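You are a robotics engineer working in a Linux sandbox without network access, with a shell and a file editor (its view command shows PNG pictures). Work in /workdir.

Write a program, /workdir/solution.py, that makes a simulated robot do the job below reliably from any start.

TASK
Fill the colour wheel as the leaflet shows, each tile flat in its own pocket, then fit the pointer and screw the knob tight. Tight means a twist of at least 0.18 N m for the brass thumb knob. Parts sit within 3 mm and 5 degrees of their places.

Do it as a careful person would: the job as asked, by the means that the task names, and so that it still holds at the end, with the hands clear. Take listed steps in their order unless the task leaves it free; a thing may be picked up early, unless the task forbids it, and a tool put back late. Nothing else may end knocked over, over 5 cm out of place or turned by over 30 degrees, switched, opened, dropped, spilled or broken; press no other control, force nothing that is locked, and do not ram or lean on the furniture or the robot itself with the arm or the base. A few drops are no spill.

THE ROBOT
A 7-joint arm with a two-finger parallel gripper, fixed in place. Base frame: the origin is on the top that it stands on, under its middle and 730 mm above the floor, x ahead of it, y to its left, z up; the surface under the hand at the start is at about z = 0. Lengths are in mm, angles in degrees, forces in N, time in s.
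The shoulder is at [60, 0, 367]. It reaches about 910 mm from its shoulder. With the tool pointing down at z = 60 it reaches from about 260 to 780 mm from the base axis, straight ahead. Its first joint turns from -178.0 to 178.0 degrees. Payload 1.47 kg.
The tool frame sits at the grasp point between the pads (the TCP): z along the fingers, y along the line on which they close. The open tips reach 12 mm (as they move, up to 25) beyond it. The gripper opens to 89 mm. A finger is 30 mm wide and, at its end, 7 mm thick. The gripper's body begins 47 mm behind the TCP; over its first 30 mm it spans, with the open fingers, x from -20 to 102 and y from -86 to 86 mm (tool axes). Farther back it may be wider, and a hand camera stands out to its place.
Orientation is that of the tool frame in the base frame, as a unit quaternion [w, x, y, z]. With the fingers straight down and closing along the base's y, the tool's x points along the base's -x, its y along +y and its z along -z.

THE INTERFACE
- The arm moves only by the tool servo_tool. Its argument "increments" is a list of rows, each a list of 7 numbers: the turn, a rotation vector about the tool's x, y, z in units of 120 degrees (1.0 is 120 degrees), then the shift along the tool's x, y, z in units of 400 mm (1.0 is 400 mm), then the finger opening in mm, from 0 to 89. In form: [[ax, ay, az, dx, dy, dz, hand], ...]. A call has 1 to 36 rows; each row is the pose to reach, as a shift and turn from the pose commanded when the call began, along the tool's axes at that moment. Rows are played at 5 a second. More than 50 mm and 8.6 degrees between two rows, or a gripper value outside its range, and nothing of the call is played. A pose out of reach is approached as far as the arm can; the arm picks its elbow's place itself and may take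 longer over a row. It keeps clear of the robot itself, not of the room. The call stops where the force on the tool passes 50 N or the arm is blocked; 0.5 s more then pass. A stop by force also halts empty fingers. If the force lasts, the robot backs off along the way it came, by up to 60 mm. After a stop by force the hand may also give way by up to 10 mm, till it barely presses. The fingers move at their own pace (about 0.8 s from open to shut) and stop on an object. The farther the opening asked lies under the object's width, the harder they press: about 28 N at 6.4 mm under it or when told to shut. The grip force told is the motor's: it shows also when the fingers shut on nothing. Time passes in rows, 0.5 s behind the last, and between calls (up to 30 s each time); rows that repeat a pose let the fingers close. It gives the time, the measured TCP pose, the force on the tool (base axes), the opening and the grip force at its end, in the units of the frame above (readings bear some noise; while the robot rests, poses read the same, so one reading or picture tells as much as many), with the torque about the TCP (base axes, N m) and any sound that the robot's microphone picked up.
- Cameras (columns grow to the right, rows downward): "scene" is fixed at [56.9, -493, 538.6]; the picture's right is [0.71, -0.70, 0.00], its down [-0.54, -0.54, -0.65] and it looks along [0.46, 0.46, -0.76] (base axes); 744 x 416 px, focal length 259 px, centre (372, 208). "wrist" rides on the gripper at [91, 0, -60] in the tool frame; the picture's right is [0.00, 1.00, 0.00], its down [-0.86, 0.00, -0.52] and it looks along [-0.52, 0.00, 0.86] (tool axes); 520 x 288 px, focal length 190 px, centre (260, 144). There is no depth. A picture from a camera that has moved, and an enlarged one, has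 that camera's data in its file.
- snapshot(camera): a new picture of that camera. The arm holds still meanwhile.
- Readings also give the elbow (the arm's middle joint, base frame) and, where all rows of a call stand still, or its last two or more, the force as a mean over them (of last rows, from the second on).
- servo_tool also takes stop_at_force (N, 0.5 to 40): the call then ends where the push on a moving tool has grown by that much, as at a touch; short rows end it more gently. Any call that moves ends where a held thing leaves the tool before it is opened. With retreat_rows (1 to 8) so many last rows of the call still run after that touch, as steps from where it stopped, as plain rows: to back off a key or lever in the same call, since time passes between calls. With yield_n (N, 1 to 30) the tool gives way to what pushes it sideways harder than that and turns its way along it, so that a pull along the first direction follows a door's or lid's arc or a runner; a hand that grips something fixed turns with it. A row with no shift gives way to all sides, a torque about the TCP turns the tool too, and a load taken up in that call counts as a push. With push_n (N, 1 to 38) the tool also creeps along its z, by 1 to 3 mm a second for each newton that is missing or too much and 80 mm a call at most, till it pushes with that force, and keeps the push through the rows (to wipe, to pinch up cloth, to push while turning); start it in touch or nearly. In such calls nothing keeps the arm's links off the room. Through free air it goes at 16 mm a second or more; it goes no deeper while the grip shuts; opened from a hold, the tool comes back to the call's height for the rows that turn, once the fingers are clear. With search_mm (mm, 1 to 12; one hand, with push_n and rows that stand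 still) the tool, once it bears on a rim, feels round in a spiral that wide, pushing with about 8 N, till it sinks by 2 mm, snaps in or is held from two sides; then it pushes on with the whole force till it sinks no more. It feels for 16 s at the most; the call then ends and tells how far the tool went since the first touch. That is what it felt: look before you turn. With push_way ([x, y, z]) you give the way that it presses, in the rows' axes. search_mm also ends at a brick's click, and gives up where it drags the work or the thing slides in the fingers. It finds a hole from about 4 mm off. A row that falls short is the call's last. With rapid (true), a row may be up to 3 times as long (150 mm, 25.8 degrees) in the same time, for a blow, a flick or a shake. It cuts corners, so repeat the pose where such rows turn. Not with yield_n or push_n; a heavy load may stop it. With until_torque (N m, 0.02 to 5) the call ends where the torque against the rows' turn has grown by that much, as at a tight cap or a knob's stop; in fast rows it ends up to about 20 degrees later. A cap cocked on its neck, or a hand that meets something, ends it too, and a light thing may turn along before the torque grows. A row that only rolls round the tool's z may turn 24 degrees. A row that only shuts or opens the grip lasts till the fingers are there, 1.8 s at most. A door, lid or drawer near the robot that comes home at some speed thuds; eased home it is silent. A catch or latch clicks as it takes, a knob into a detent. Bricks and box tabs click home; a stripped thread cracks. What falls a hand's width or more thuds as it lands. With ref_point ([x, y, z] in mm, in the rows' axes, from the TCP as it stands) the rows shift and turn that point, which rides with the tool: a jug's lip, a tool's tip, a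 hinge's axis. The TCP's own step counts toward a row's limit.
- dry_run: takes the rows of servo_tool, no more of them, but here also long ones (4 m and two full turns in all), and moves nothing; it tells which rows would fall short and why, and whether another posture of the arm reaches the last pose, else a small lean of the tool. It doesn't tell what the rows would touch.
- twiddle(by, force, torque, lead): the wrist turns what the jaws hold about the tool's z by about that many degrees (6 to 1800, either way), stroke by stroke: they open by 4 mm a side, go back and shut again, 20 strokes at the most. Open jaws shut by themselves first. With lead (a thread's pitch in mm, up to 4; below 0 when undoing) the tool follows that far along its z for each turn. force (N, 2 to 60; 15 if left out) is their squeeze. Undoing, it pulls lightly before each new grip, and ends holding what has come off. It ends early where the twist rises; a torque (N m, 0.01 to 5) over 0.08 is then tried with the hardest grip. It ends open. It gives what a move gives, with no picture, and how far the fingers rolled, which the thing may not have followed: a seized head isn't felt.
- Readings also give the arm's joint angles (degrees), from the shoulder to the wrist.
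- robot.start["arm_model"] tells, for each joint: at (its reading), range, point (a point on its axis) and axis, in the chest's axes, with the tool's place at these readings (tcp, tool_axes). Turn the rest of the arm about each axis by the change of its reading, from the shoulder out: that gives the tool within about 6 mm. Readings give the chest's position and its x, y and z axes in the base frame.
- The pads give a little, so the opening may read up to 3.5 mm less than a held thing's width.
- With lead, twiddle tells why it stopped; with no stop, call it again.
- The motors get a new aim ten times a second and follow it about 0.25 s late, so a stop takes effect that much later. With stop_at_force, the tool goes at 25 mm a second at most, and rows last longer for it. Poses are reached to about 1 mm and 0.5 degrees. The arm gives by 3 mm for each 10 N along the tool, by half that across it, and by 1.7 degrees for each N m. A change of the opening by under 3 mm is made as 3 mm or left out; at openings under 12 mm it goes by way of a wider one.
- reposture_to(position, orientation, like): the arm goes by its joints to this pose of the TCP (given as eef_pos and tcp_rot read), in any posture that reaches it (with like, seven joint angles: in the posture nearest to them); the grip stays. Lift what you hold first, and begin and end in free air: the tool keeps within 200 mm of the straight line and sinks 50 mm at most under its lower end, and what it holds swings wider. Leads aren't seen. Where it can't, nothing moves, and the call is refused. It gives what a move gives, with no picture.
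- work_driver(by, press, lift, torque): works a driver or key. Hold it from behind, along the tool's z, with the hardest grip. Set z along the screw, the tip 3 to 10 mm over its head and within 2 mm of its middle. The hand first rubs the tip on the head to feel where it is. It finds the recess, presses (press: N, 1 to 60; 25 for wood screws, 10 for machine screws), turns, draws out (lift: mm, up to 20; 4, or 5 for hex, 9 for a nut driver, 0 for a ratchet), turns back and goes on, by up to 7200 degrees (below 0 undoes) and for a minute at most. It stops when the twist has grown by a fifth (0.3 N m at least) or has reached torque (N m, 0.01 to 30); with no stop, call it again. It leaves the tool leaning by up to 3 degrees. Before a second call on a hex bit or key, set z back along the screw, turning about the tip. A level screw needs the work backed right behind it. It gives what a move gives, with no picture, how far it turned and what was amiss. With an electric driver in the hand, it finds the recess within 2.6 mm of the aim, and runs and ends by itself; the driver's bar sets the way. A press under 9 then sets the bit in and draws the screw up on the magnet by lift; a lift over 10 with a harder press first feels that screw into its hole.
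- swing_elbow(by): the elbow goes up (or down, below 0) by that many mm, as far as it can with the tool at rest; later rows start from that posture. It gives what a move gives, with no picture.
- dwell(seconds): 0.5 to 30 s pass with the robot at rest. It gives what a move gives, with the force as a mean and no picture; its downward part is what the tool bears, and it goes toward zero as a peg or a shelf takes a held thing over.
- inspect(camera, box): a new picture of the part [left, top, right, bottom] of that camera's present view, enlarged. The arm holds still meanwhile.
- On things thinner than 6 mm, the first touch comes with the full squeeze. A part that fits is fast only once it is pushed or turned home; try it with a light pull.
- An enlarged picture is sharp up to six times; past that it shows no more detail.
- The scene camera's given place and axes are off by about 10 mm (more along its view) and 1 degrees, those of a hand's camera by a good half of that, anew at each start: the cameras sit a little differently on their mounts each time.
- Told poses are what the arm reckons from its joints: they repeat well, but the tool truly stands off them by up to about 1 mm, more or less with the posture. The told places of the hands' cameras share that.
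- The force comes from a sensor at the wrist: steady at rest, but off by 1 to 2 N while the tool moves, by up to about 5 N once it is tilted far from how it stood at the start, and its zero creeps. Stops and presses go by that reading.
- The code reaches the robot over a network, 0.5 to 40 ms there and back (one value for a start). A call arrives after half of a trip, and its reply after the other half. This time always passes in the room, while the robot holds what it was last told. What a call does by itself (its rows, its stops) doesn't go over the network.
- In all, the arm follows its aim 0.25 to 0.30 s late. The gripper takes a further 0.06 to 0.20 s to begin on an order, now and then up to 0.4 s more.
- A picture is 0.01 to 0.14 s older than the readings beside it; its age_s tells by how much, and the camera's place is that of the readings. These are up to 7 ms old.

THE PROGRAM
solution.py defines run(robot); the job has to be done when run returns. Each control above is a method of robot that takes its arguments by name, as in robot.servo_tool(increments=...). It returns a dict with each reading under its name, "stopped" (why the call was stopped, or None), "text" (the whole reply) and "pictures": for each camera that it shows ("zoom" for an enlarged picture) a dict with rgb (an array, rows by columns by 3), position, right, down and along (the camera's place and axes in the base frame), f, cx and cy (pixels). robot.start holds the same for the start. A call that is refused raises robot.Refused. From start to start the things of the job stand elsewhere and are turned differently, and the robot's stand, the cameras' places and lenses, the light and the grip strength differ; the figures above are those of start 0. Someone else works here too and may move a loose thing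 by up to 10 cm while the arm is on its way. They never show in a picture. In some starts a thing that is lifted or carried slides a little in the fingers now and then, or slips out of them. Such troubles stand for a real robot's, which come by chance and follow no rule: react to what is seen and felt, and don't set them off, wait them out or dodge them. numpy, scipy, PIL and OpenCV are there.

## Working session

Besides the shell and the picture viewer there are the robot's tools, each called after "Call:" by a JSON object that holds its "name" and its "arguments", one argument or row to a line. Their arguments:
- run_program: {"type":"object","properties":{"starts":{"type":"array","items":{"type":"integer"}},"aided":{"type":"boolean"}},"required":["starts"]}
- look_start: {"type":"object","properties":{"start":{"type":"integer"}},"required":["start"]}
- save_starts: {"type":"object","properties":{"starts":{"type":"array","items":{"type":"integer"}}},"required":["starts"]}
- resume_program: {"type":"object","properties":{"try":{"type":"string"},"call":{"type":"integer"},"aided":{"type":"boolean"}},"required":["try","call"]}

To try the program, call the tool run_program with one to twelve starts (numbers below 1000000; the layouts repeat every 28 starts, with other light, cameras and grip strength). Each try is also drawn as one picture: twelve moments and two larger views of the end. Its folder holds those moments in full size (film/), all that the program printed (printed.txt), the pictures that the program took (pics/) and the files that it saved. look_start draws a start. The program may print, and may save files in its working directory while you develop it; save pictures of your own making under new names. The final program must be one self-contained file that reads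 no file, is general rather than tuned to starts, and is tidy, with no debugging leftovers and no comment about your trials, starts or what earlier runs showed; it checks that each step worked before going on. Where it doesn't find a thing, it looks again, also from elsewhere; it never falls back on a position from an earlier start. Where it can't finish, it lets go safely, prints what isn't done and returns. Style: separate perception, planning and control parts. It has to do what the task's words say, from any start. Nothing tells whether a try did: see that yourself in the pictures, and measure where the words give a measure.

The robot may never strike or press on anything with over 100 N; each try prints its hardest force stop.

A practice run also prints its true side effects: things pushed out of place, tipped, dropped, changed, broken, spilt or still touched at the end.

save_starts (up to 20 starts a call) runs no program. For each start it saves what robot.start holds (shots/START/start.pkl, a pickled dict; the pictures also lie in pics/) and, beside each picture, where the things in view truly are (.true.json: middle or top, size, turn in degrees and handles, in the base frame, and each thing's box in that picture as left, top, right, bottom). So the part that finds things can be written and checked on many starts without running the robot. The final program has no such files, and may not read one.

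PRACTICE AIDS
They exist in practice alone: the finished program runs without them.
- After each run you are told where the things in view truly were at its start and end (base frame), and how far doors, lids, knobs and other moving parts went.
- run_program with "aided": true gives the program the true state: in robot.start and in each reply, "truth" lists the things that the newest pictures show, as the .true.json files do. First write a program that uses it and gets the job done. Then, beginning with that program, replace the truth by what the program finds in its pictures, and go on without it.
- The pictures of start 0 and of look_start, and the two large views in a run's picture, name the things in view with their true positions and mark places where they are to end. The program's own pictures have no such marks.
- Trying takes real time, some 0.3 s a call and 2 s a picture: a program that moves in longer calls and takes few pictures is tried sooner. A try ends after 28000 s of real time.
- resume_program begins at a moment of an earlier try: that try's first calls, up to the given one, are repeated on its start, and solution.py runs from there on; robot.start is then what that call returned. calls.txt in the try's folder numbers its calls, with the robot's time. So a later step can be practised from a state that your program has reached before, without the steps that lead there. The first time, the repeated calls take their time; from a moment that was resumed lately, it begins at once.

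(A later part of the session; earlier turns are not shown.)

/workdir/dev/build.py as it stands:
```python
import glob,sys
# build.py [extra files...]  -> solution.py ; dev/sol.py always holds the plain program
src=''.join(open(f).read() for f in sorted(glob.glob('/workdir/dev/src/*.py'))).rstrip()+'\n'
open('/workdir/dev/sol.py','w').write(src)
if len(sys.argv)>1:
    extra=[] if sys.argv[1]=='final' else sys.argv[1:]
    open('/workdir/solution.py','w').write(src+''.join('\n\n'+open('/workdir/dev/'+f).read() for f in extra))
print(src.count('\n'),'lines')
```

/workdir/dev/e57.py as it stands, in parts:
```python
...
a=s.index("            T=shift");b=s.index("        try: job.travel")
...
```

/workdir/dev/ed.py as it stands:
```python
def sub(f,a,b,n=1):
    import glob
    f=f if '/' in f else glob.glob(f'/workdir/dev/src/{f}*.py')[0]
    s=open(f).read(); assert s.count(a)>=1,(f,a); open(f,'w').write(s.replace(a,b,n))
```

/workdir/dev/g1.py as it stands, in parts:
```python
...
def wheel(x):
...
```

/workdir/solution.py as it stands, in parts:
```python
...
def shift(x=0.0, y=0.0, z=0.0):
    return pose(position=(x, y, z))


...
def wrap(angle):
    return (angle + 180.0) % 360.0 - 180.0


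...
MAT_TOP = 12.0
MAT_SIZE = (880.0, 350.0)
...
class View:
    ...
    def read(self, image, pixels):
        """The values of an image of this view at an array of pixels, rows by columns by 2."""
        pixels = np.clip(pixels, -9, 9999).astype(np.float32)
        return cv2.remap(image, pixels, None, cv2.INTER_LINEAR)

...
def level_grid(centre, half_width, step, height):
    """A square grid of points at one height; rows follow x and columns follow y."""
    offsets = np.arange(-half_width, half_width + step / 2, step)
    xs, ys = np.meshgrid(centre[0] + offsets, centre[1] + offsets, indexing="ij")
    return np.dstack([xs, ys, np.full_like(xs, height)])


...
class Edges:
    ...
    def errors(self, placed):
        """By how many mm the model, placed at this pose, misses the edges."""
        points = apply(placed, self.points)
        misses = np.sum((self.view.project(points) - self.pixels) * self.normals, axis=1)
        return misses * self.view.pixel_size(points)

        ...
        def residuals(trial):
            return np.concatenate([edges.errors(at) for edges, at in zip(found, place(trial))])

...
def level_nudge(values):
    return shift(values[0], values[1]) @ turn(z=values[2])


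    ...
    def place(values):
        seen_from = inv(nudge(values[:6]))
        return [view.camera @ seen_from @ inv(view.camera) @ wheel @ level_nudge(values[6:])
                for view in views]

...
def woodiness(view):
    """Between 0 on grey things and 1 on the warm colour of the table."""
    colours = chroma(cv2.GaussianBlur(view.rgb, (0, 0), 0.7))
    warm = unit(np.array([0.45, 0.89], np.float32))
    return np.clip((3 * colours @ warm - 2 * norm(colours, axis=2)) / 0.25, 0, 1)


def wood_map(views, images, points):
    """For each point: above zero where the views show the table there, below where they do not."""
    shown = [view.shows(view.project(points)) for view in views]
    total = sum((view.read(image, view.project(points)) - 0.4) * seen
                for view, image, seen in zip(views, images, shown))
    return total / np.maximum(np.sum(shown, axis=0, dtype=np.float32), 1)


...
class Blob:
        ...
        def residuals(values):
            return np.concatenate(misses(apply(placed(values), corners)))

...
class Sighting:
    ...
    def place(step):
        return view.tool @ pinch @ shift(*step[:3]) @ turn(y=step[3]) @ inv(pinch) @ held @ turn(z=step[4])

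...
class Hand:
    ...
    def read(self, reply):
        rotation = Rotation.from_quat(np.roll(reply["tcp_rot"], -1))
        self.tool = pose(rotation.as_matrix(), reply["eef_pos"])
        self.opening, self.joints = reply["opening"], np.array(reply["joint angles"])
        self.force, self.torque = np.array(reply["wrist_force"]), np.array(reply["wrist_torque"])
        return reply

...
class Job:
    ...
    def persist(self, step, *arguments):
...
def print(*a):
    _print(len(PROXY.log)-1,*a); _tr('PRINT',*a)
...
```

```bash
cd /workdir/dev; cat src/00_head.py src/10_geometry.py src/20_kit.py src/32_wheel.py
```

```text
"""Fill the colour wheel as its leaflet shows, fit the pointer and screw the knob tight.

The file has six parts: geometry helpers, the shapes of the kit and of the hand, perception,
planning, control, and the job that ties them together. Lengths are in mm, angles in degrees,
forces in N. A pose is a 4 x 4 matrix, given in the base frame unless its name says otherwise.
"""

import copy
import itertools
from dataclasses import dataclass, replace

import cv2
import numpy as np
from scipy.optimize import linear_sum_assignment
from scipy.spatial.transform import Rotation


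class Setback(Exception):
    """A step did not work out; the job looks again and repeats it."""


# ======================================================================================
# Geometry
# ======================================================================================

UP = np.array([0.0, 0.0, 1.0])
inv = np.linalg.inv
norm = np.linalg.norm


def pose(rotation=np.eye(3), position=(0, 0, 0)):
    matrix = np.eye(4)
    matrix[:3, :3], matrix[:3, 3] = rotation, position
    return matrix


def shift(x=0.0, y=0.0, z=0.0):
    return pose(position=(x, y, z))


def turn(x=0.0, y=0.0, z=0.0):
    """The rotation by the rotation vector (x, y, z)."""
    return pose(cv2.Rodrigues(np.radians([x, y, z]))[0])


def nudge(step):
    """The pose made of a shift, step[:3], and a rotation vector, step[3:]."""
    return shift(*step[:3]) @ turn(*step[3:6])


def difference(start, end):
    """The step for which start @ nudge(step) is end."""
    relative = inv(start) @ end
    return np.r_[relative[:3, 3], Rotation.from_matrix(relative[:3, :3]).as_rotvec(degrees=True)]


def apart(first, second):
    """The distance and the angle between two poses."""
    step = difference(first, second)
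    return norm(step[:3]), norm(step[3:])


def apply(matrix, points):
    return np.asarray(points) @ matrix[:3, :3].T + matrix[:3, 3]


def unit(vectors):
    return vectors / np.maximum(norm(vectors, axis=-1, keepdims=True), 1e-9)


def wrap(angle):
    return (angle + 180.0) % 360.0 - 180.0


def bearing(vector):
    return np.degrees(np.arctan2(vector[1], vector[0]))


def angle_between(first, second):
    return np.degrees(np.arccos(np.clip(np.sum(unit(first) * unit(second), axis=-1), -1, 1)))


def tilt_of(matrix):
    return angle_between(matrix[:3, 2], UP)


def laid_flat(matrix, height):
    """The level pose at this height that has the same place and heading."""
    return shift(*matrix[:2, 3], height) @ turn(z=bearing(matrix[:, 0]))


def ring(radius, z=0.0, count=24, first=0.0, last=None):
    """Points on a circle round the z axis, or on its arc from the bearing first to last."""
    end = first + 360.0 if last is None else last
    angles = np.radians(np.linspace(first, end, count, endpoint=last is not None))
    return np.c_[radius * np.cos(angles), radius * np.sin(angles), np.full(count, float(z))]


def box_corners(xs, ys, zs):
    return np.array(list(itertools.product(xs, ys, zs)), float)


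def sample_edges(starts, ends, spacing):
    """Evenly spaced points on straight edges, and the direction of the edge at each."""
    lengths = norm(ends - starts, axis=1)
    reached = np.cumsum(lengths)
    places = np.arange(spacing / 2, reached[-1], spacing)
    index = np.searchsorted(reached, places)
    directions = unit(ends - starts)[index]
    return ends[index] - directions * (reached[index] - places)[:, None], directions


def sample_outline(corners, spacing):
    return sample_edges(corners, np.roll(corners, -1, axis=0), spacing)


def solve(residuals, start, spread, tolerance, rounds=6):
    """Robust Gauss-Newton fit of parameters that are expected within spread of zero."""
    values, spread = np.array(start, float), np.asarray(spread, float)
    for _ in range(rounds):
        errors = residuals(values)
        slopes = np.array([(residuals(values + 0.01 * axis) - errors) / 0.01
                           for axis in np.eye(len(values))])
        weights = 1 / (tolerance ** 2 + errors ** 2) / max(1.0, len(errors) / 40)
        step = np.linalg.solve((slopes * weights) @ slopes.T + np.diag(spread ** -2),
                               -(slopes * weights) @ errors - values / spread ** 2)
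        values += step
        if np.abs(step).max() < 0.01:
            break
    return values


# ======================================================================================
# Shapes of the kit and of the hand
# ======================================================================================

MAT_TOP = 12.0
MAT_SIZE = (880.0, 350.0)
LEAFLET_SIZE, LEAFLET_LEAN, LEAFLET_FOOT = (420.0, 297.0), 60.0, 7.0

# The wheel's frame lies under its middle, with x towards the yellow dot.
WHEEL_RADIUS, RIM_INSIDE = 135.0, 127.0
POCKET_FLOOR, WALL_TOP, HALF_WALL = 22.0, 28.0, 1.2
RING_APOTHEM, HUB_APOTHEM, DOT_CIRCLE = 76.85, 19.6, 101.0
PILLAR_RADIUS, PILLAR_TOP, STUD_RADIUS, STUD_TOP = 8.0, 53.0, 3.0, 77.0

# A tile's frame lies under its peg, with x pointing away from the wheel's middle.
TILE_THICKNESS, PEG_RADIUS, PEG_TOP = 8.0, 7.0, 25.0
HUE_PEG_CIRCLE, TINT_PEG_CIRCLE = 95.5, 45.0
HUE_GAP, TINT_GAP = 1.0, 0.78       # between a plate and the tops of the walls round it
PLAY_MIDDLE = -0.2                  # where along x a tile has the same play both ways
PLATE_EDGES = (1.3, 8.6)            # the heights at which a plate's rounded edges show

# The frames of the pointer and the knob lie under their bores.
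HUB_RADIUS, HUB_HEIGHT, BLADE_LENGTH, BLADE_THICKNESS = 12.0, 12.0, 100.0, 4.0
KNOB_RADIUS, KNOB_HEIGHT, STEM_RADIUS, STEM_HEIGHT = 13.8, 19.0, 7.6, 4.2
THREAD_PITCH = 1.1

WIDEST_OPENING = 89.0

# The hues run clockwise from the yellow dot; each tint lies inside its hue.
HUES = ("yellow", "yellow orange", "orange", "red orange", "red", "red violet",
        "violet", "blue violet", "blue", "blue green", "green", "yellow green")
# The tiles in the leaflet's order, with their colours in light that shows the mat as grey 120.
TILE_COLOURS = {
    "blue": (59, 91, 165), "red": (161, 49, 51), "yellow": (214, 188, 38),
    "green": (42, 94, 55), "violet": (101, 52, 126), "orange": (210, 109, 47),
    "red violet": (138, 48, 90), "red orange": (182, 69, 47), "yellow orange": (172, 117, 34),
    "yellow green": (91, 127, 39), "blue green": (38, 100, 107), "blue violet": (66, 61, 110),
    "blue tint": (123, 149, 180), "red tint": (162, 107, 116), "yellow tint": (189, 179, 121),
    "green tint": (117, 158, 122), "violet tint": (157, 127, 172), "orange tint": (183, 141, 105),
}
PARTS = (*TILE_COLOURS, "pointer", "knob")


def is_tint(name):
    return name.endswith(" tint")


def pocket_turn(name):
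    return turn(z=-30.0 * HUES.index(name.removesuffix(" tint")))


def pocket_outline(name, inset=0.0):
    """The corners of a pocket that lies on the wheel's x axis, anticlockwise, drawn in by inset."""
    gap = HALF_WALL + inset

    def on_wall(x, wall_bearing):
        angle = np.radians(wall_bearing)
        return x, x * np.tan(angle) - gap / np.cos(angle), 0.0

    if is_tint(name):
        outer = RING_APOTHEM - gap
        half = np.array([(outer, outer * np.tan(np.radians(15)), 0.0),
                         apply(turn(z=30), (outer, -gap, 0.0)), on_wall(HUB_APOTHEM + inset, 30)])
    else:
        outer = RIM_INSIDE - inset
        span = 15 - np.degrees(np.arcsin(gap / outer))
        half = np.vstack([ring(outer, 0, 3, span / 5, span), on_wall(RING_APOTHEM + gap, 15)])
    return np.vstack([half[::-1] * (1, -1, 1), half])


def peg_circle(name):
    return TINT_PEG_CIRCLE if is_tint(name) else HUE_PEG_CIRCLE


def plate_outline(name, inset=0.0):
    """The corners of a tile's plate in its own frame."""
    return pocket_outline(name, (TINT_GAP if is_tint(name) else HUE_GAP) + inset) - (peg_circle(name), 0, 0)


def is_toppled(name, placed):
    return name in TILE_COLOURS and tilt_of(placed) > 70


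def seat_of(name):
    """Where a part belongs, in the wheel's frame."""
    if name == "pointer":
        return shift(z=PILLAR_TOP) @ turn(z=90)
    if name == "knob":
        return shift(z=PILLAR_TOP + HUB_HEIGHT)
    return pocket_turn(name) @ shift(peg_circle(name) + PLAY_MIDDLE, 0, POCKET_FLOOR)


@dataclass
class Handle:
    """Where the pads pinch a part, and the heights over its seat where it meets it and where it is in."""
    height: float
    width: float
    finger_room: float
    entry: float
    inside: float


def handle_of(name):
    if name == "pointer":
        return Handle(7.5, 2 * HUB_RADIUS, 6.0, STUD_TOP - PILLAR_TOP, 2.5)
    if name == "knob":
        return Handle(12.0, 2 * KNOB_RADIUS, 8.0, STUD_TOP - PILLAR_TOP - HUB_HEIGHT, 8.5)
    return Handle(21.0, 2 * PEG_RADIUS, 10.0, WALL_TOP - POCKET_FLOOR, 1.3)


def prism(outline, bottom, top):
    return np.vstack([outline + (0, 0, bottom), outline + (0, 0, top)])


def blunted(outline):
    """An outline with a millimetre cut off each corner."""
    return np.hstack([outline + unit(np.roll(outline, way, axis=0) - outline) for way in (1, -1)]).reshape(-1, 3)


def convex_pieces(name):
    """The corners of the convex pieces that make up a part, in its own frame."""
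    if name == "pointer":
        half = np.array([(HUB_RADIUS, 6.5, 0), (90, 1.0, 0), (BLADE_LENGTH - 2, 0.3, 0)])
        blade = np.vstack([half * (x, y, 1) for x in (-1, 1) for y in (-1, 1)])
        return [prism(blade, 0, BLADE_THICKNESS), prism(ring(HUB_RADIUS), 0.3, HUB_HEIGHT - 0.3)]
    if name == "knob":
        head = [ring(STEM_RADIUS, STEM_HEIGHT), prism(ring(KNOB_RADIUS), STEM_HEIGHT + 3.3, KNOB_HEIGHT - 1.2),
                ring(KNOB_RADIUS - 1.4, KNOB_HEIGHT)]
        return [np.vstack(head), prism(ring(STEM_RADIUS), 0, STEM_HEIGHT)]
    return [prism(blunted(plate_outline(name)), *PLATE_EDGES),
            prism(ring(PEG_RADIUS - 0.3, count=16), TILE_THICKNESS, PEG_TOP - 0.5)]


def finger_tip(opening):
    """How far the finger tips reach beyond the TCP; they swing on 55 mm links."""
    return 25.0 - 0.88 * (55.0 - np.sqrt(55.0 ** 2 - (opening / 2 - 7.0) ** 2))


def finger_boxes(opening):
    """Boxes in the tool frame that enclose what the hand camera sees of the fingers."""
    inner, tip = opening / 2, finger_tip(opening)
    parts = (((-16, 16), (inner - 1.0, inner + 8.5), (tip - 16, tip + 1.5)),
             ((-16, 16), (inner - 1.0, inner + 14.5), (tip - 50, tip - 12)),
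             ((-20, 20), (inner + 2.0, inner + 24.0), (tip - 60, tip - 33)),
             ((-20, 20), (inner + 2.0, inner + 45.0), (tip - 70, tip - 50)))
    return [box_corners(*part) * (1, side, 1) for part in parts for side in (-1, 1)]


def hand_spheres(opening):
    """Spheres (x, y, z, radius) in the tool frame that stand for the hand and its camera."""
    inner, tip = opening / 2, finger_tip(opening)
    half = [(x, inner + 3.5, tip - 3.5, 3.5) for x in (-12, 0, 12)]
    half += [(x, inner + 7, tip - back, 8) for x in (-8, 8) for back in (20, 33)]
    half += [(0, inner + 14, tip - 45, 19), (0, inner + 28, tip - 68, 20),
             (0, 25, -75, 32), (0, 22, -115, 40), (90, 12, -62, 18)]
    middle = [(55, 0, -66, 22), (-35, 0, -108, 30), (0, 0, -160, 50)]
    return np.vstack([half, np.array(half) * (1, -1, 1, 1), middle])


# ======================================================================================
# Perception: the wheel, the hand camera's mount, the mat and the leaflet
# ======================================================================================

def wheel_edges(eye, filled):
    """Samples on the edges of the white wall tops that can be seen from eye, in the wheel's frame."""
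    samples = [sample_outline(ring(WHEEL_RADIUS, WALL_TOP, 120), 4.0)]
    for name in TILE_COLOURS:
        corners = apply(pocket_turn(name), pocket_outline(name)[::-1] + (0, 0, WALL_TOP))
        points, directions = sample_outline(corners, 4.0)
        clear = norm(points[:, None] - corners, axis=2).min(axis=1) > 1.5
        if name in filled:
            clear &= np.sum(np.cross(UP, directions) * unit(eye - points), axis=1) > -0.1
        samples.append((points[clear], directions[clear]))
    return tuple(np.vstack(part) for part in zip(*samples))


def wall_search(views, filled):
    images = [whiteness(view) / whiteness(view).mean() for view in views]

    def search(poses, reach):
        return [find_edges(view, image, wheel_edges(apply(inv(at), view.eye), filled), at, reach, 0.04)
                for view, image, at in zip(views, images, poses)]

    return search


def refine_wheel(view, guess, filled, reaches, spread=(20, 20, 0.01, 0.01, 0.01, 10)):
    """The pose of the wheel near a guess, and the share of its edges that agree."""
    values, (share,) = fit_edges(wall_search([view], filled), lambda step: [guess @ nudge(step)],
                                 spread, reaches)
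    return guess @ nudge(values), share


def rim_votes(view, grid, step):
    """For each point of a level grid: how clearly a white rim runs round it."""
    pixels = view.project(grid)
    shown = cv2.erode(view.shows(pixels).astype(np.uint8), np.ones((5, 5)))
    level = cv2.GaussianBlur(view.read(np.log(whiteness(view)), pixels), (0, 0), 0.8)
    offsets = level_grid((0, 0), 150, step, 0)[..., :2]
    outside, inside = (np.exp(-((norm(offsets, axis=2) - radius) / 5) ** 2)
                       for radius in (WHEEL_RADIUS + 1, RIM_INSIDE - 1))
    rim = (0.5 * inside - outside)[..., None] * unit(offsets) / outside.sum()
    return sum(cv2.filter2D(np.tanh(slope / 0.03) * shown, -1, rim[..., axis])
               for axis, slope in enumerate(np.gradient(level)))


def dot_votes(view, grid, step):
    """For each point of a level grid: how clearly yellow, red and blue lie round it, and yellow's bearing."""
    pixels = view.project(grid - 3 * UP)
    colours = chroma(view.read(view.rgb, pixels)) * view.shows(pixels)[..., None]
    wanted = unit(chroma(np.array([[230, 200, 40], [200, 45, 45], [40, 100, 210]], np.float32)))
    dots = [cv2.GaussianBlur(np.clip(3 * colours @ colour - 2 * norm(colours, axis=2), 0, 0.4), (0, 0), 1.5)
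            for colour in wanted]
    offsets = np.round(ring(DOT_CIRCLE / step, 0, 120)[:, :2]).astype(int)
    scores = np.array([sum(np.roll(dot, -offsets[spin - 40 * index], (0, 1)) for index, dot in enumerate(dots))
                       for spin in range(120)])
    return scores.max(axis=0), 3.0 * scores.argmax(axis=0)


def find_wheel(view, filled=()):
    """Seeks the wheel anywhere in a view, also somewhat nearer and farther than the camera's pose has it."""
    step, candidates = 3.0, []
    for height in MAT_TOP + np.array([-18.0, 0.0, 18.0]):
        grid = level_grid(view.back_project(view.centre, height), 750, step, height + WALL_TOP)
        dots, spins = dot_votes(view, grid, step)
        votes = (rim_votes(view, grid, step) + 0.5 * dots).astype(np.float32)
        for peak in zip(*np.nonzero((votes == cv2.dilate(votes, np.ones((15, 15)))) & (dots > 0.4))):
            candidates.append((votes[peak], shift(*grid[peak][:2], height) @ turn(z=spins[peak])))
    best, best_share = None, 0.5
    for _, guess in sorted(candidates, key=lambda candidate: -candidate[0])[:10]:
        wheel, share = refine_wheel(view, guess, filled, (14, 12, 10, 7, 5, 3), (20, 20, 8, 1, 1, 10))
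        if share > best_share:
            best, best_share = wheel, share
        if share > 0.85:
            break
    return best


def calibrate_mount(views, guesses):
    """Finds how the hand camera truly sits, from views of the wheel taken in different poses.

    Returns the correction to the camera's pose, the wheel's pose and the views' agreement.
    """
    wheel = laid_flat(guesses[-1], MAT_TOP)
    marks = ring(WHEEL_RADIUS, WALL_TOP, 6)

    def place(values):
        seen_from = inv(nudge(values[:6]))
        return [view.camera @ seen_from @ inv(view.camera) @ wheel @ level_nudge(values[6:])
                for view in views]

    def disagreement(values):
        return np.concatenate([view.project(apply(at, marks)) - view.project(apply(guess, marks))
                               for view, at, guess in zip(views, place(values), guesses)]).ravel()

    spread = (8, 8, 8, 1, 1, 1, 30, 30, 5)
    rough = solve(disagreement, np.zeros(9), spread, tolerance=2.0, rounds=15)
    values, shares = fit_edges(wall_search(views, ()), lambda step: place(rough + step),
                               spread, (8, 5, 3, 2, 1.5))
    values += rough
    return nudge(values[:6]), wheel @ level_nudge(values[6:]), shares


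def woodiness(view):
    """Between 0 on grey things and 1 on the warm colour of the table."""
    colours = chroma(cv2.GaussianBlur(view.rgb, (0, 0), 0.7))
    warm = unit(np.array([0.45, 0.89], np.float32))
    return np.clip((3 * colours @ warm - 2 * norm(colours, axis=2)) / 0.25, 0, 1)


def wood_map(views, images, points):
    """For each point: above zero where the views show the table there, below where they do not."""
    shown = [view.shows(view.project(points)) for view in views]
    total = sum((view.read(image, view.project(points)) - 0.4) * seen
                for view, image, seen in zip(views, images, shown))
    return total / np.maximum(np.sum(shown, axis=0, dtype=np.float32), 1)


def border_search(views, images, border):
    return lambda poses, reach: [find_edges(view, image, border, at, reach, 0.15)
                                 for view, image, at in zip(views, images, poses)]


def find_mat(views, wheel):
    """The pose of the mat's top, with x along it and y towards its far side."""
    step, half_width = 10.0, 700
    images = [woodiness(view) for view in views]
    wood = wood_map(views, images, level_grid(wheel[:2, 3], half_width, step, MAT_TOP))
    size, middle = np.round(np.array(MAT_SIZE[::-1]) / step).astype(int), half_width / step
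    best, best_score = None, -np.inf
    for spin in np.arange(0, 180, 3):
        turned = cv2.warpAffine(wood, cv2.getRotationMatrix2D((middle, middle), -spin, 1), wood.shape)
        inside, around = (cv2.boxFilter(turned, -1, tuple(size + band), normalize=False)
                          for band in (0, 8))
        score = (around - 2 * inside)[int(middle) - 20:int(middle) + 21, int(middle) - 10:int(middle) + 11]
        if score.max() > best_score:
            row, column = np.unravel_index(score.argmax(), score.shape)
            best_score = score.max()
            best = shift(*wheel[:2, 3], MAT_TOP) @ turn(z=spin) @ shift((row - 20) * step, (column - 10) * step)
    if best[:2, 1] @ best[:2, 3] < 0:
        best = best @ turn(z=180)
    border = sample_outline(box_corners((-0.5, 0.5), (-0.5, 0.5), (0,))[[0, 1, 3, 2]] * (*MAT_SIZE, 0), 8.0)
    values, _ = fit_edges(border_search(views, images, border),
                          lambda trial: [best @ level_nudge(trial)] * len(views), (30, 30, 5), (30, 15, 8))
    return best @ level_nudge(values)


def find_leaflet(views, mat):
    """The pose of the middle of the leaflet's lower edge, or None if it is not seen clearly."""
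    images = [woodiness(view) for view in views]
    half, lean = LEAFLET_SIZE[0] / 2, shift(z=LEAFLET_FOOT) @ turn(x=LEAFLET_LEAN)
    corners = np.array([(half, 70, 0), (half, 0, 0), (-half, 0, 0), (-half, 70, 0)], float)
    border = sample_edges(corners[:-1], corners[1:], 5.0)
    foot = mat @ shift(0, MAT_SIZE[1] / 2 + 25, -MAT_TOP)
    strip = apply(foot @ lean, level_grid((0, 510), 500, 5.0, 0)[:, :8])
    wood = wood_map(views, images, strip).mean(axis=1)
    window = np.r_[np.ones(8), -np.ones(int(LEAFLET_SIZE[0] / 5) + 1), np.ones(8)]
    foot = foot @ shift(5.0 * np.convolve(wood, window, "same").argmax() - 500)
    values, shares = fit_edges(border_search(views, images, border),
                               lambda step: [foot @ level_nudge(step) @ lean] * len(views),
                               (20, 20, 5), (30, 20, 12, 8, 6))
    return foot @ level_nudge(values) @ lean if max(shares) > 0.6 else None
```

```bash
cd /workdir/dev; python build.py final; cd ..; awk 'length>120{print FILENAME": "FNR": "length}' solution.py; python - <<'E'
import ast,re,collections
src=open('/workdir/solution.py').read();t=ast.parse(src)
words=collections.Counter(re.findall(r'[A-Za-z_]\w*',src))
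for n in ast.walk(t):
    names=[]
    if isinstance(n,(ast.FunctionDef,ast.ClassDef)): names=[n.name]
    elif isinstance(n,ast.Name) and isinstance(n.ctx,ast.Store): names=[n.id]
    elif isinstance(n,ast.alias): names=[n.asname or n.name]
    elif isinstance(n,ast.Attribute) and isinstance(n.ctx,ast.Store): names=[n.attr]
    for x in names:
        if words[x]<2: print('once',x)
for f in ast.walk(t):
    if isinstance(f,ast.FunctionDef):
        loads={n.id for n in ast.walk(f) for n in [n] if isinstance(n,ast.Name) and isinstance(n.ctx,ast.Load)}
        st={n.id for n in ast.walk(f) if isinstance(n,ast.Name) and isinstance(n.ctx,ast.Store)}|{a.arg for a in f.args.args}
        u=st-loads-{'_','self'}
        if u: print('unused in',f.name,u)
print(re.findall(r'open\(|print\(.*',src))
E
grep -n -i -E "start [0-9]|trial|earlier|run [0-9]|debug|todo" solution.py
```

```text
2116 lines
once wrap
['print(f"a place was out of view: {setback}")', 'print(f"setback: {setback}")', 'print(f"giving up: {setback}")', 'print(f"not done: {\', \'.join(undone)}" if undone else "done: the wheel is full, the pointer on, the knob tight")']
457:        def residuals(trial):
458:            return np.concatenate([edges.errors(at) for edges, at in zip(found, place(trial))])
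612:                          lambda trial: [best @ level_nudge(trial)] * len(views), (30, 30, 5), (30, 15, 8))
```

```bash
cd /workdir/dev; grep -n "wrap(" trace.py logshim.py logs.py | grep -v _wrap | head; cat > e96.py <<'E'
from ed import sub
sub('10','''def wrap(angle):
    return (angle + 180.0) % 360.0 - 180.0


''','')
sub('30','''        def residuals(trial):
            return np.concatenate([edges.errors(at) for edges, at in zip(found, place(trial))])''','''        def residuals(step):
            return np.concatenate([edges.errors(at) for edges, at in zip(found, place(step))])''')
sub('32','lambda trial: [best @ level_nudge(trial)]','lambda step: [best @ level_nudge(step)]')
sub('32','''    step, half_width = 10.0, 700
    images = [woodiness(view) for view in views]
    wood = wood_map(views, images, level_grid(wheel[:2, 3], half_width, step, MAT_TOP))
    size, middle = np.round(np.array(MAT_SIZE[::-1]) / step).astype(int), half_width / step''','''    cell, half_width = 10.0, 700
    images = [woodiness(view) for view in views]
    wood = wood_map(views, images, level_grid(wheel[:2, 3], half_width, cell, MAT_TOP))
    size, middle = np.round(np.array(MAT_SIZE[::-1]) / cell).astype(int), half_width / cell''')
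sub('32','shift((row - 20) * step, (column - 10) * step)','shift((row - 20) * cell, (column - 10) * cell)')
sub('60','''    def persist(self, step, *arguments):
        for attempt''','''    def persist(self, step, *arguments):
        """Repeats a step until it works. A refused call or a fit with no solution is a setback too."""
        for attempt''')
sub('60','''            except Setback as setback:
                print(f"setback: {setback}")''','''            except (Setback, self.hand.robot.Refused, ValueError) as setback:
                print(f"setback: {setback}")''')
sub('36','def least_agreement(name):','''# ======================================================================================
# Perception: close measurements of a part
# ======================================================================================

def least_agreement(name):''')
sub('45','class Site:','''# ======================================================================================
# Planning: what is known of the table
# ======================================================================================

class Site:''')
E
python e96.py; python build.py final; cp -r src src_bak34; cd ..; python -c "import solution" && awk 'length>120' solution.py; grep -n -B3 -A4 "close measurements\|what is known of the table" solution.py
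```

```text
2121 lines
861-
862-
863-# ======================================================================================
864:# Perception: close measurements of a part
865-# ======================================================================================
866-
867-def least_agreement(name):
868-    """The share of its outline at which a part counts as seen; the pointer's shadow blurs much of it."""
--
1420-
1421-
1422-# ======================================================================================
1423:# Planning: what is known of the table
1424-# ======================================================================================
1425-
1426-class Site:
1427-    """What is known of the things on the table, and the solids that they put in the way."""
```

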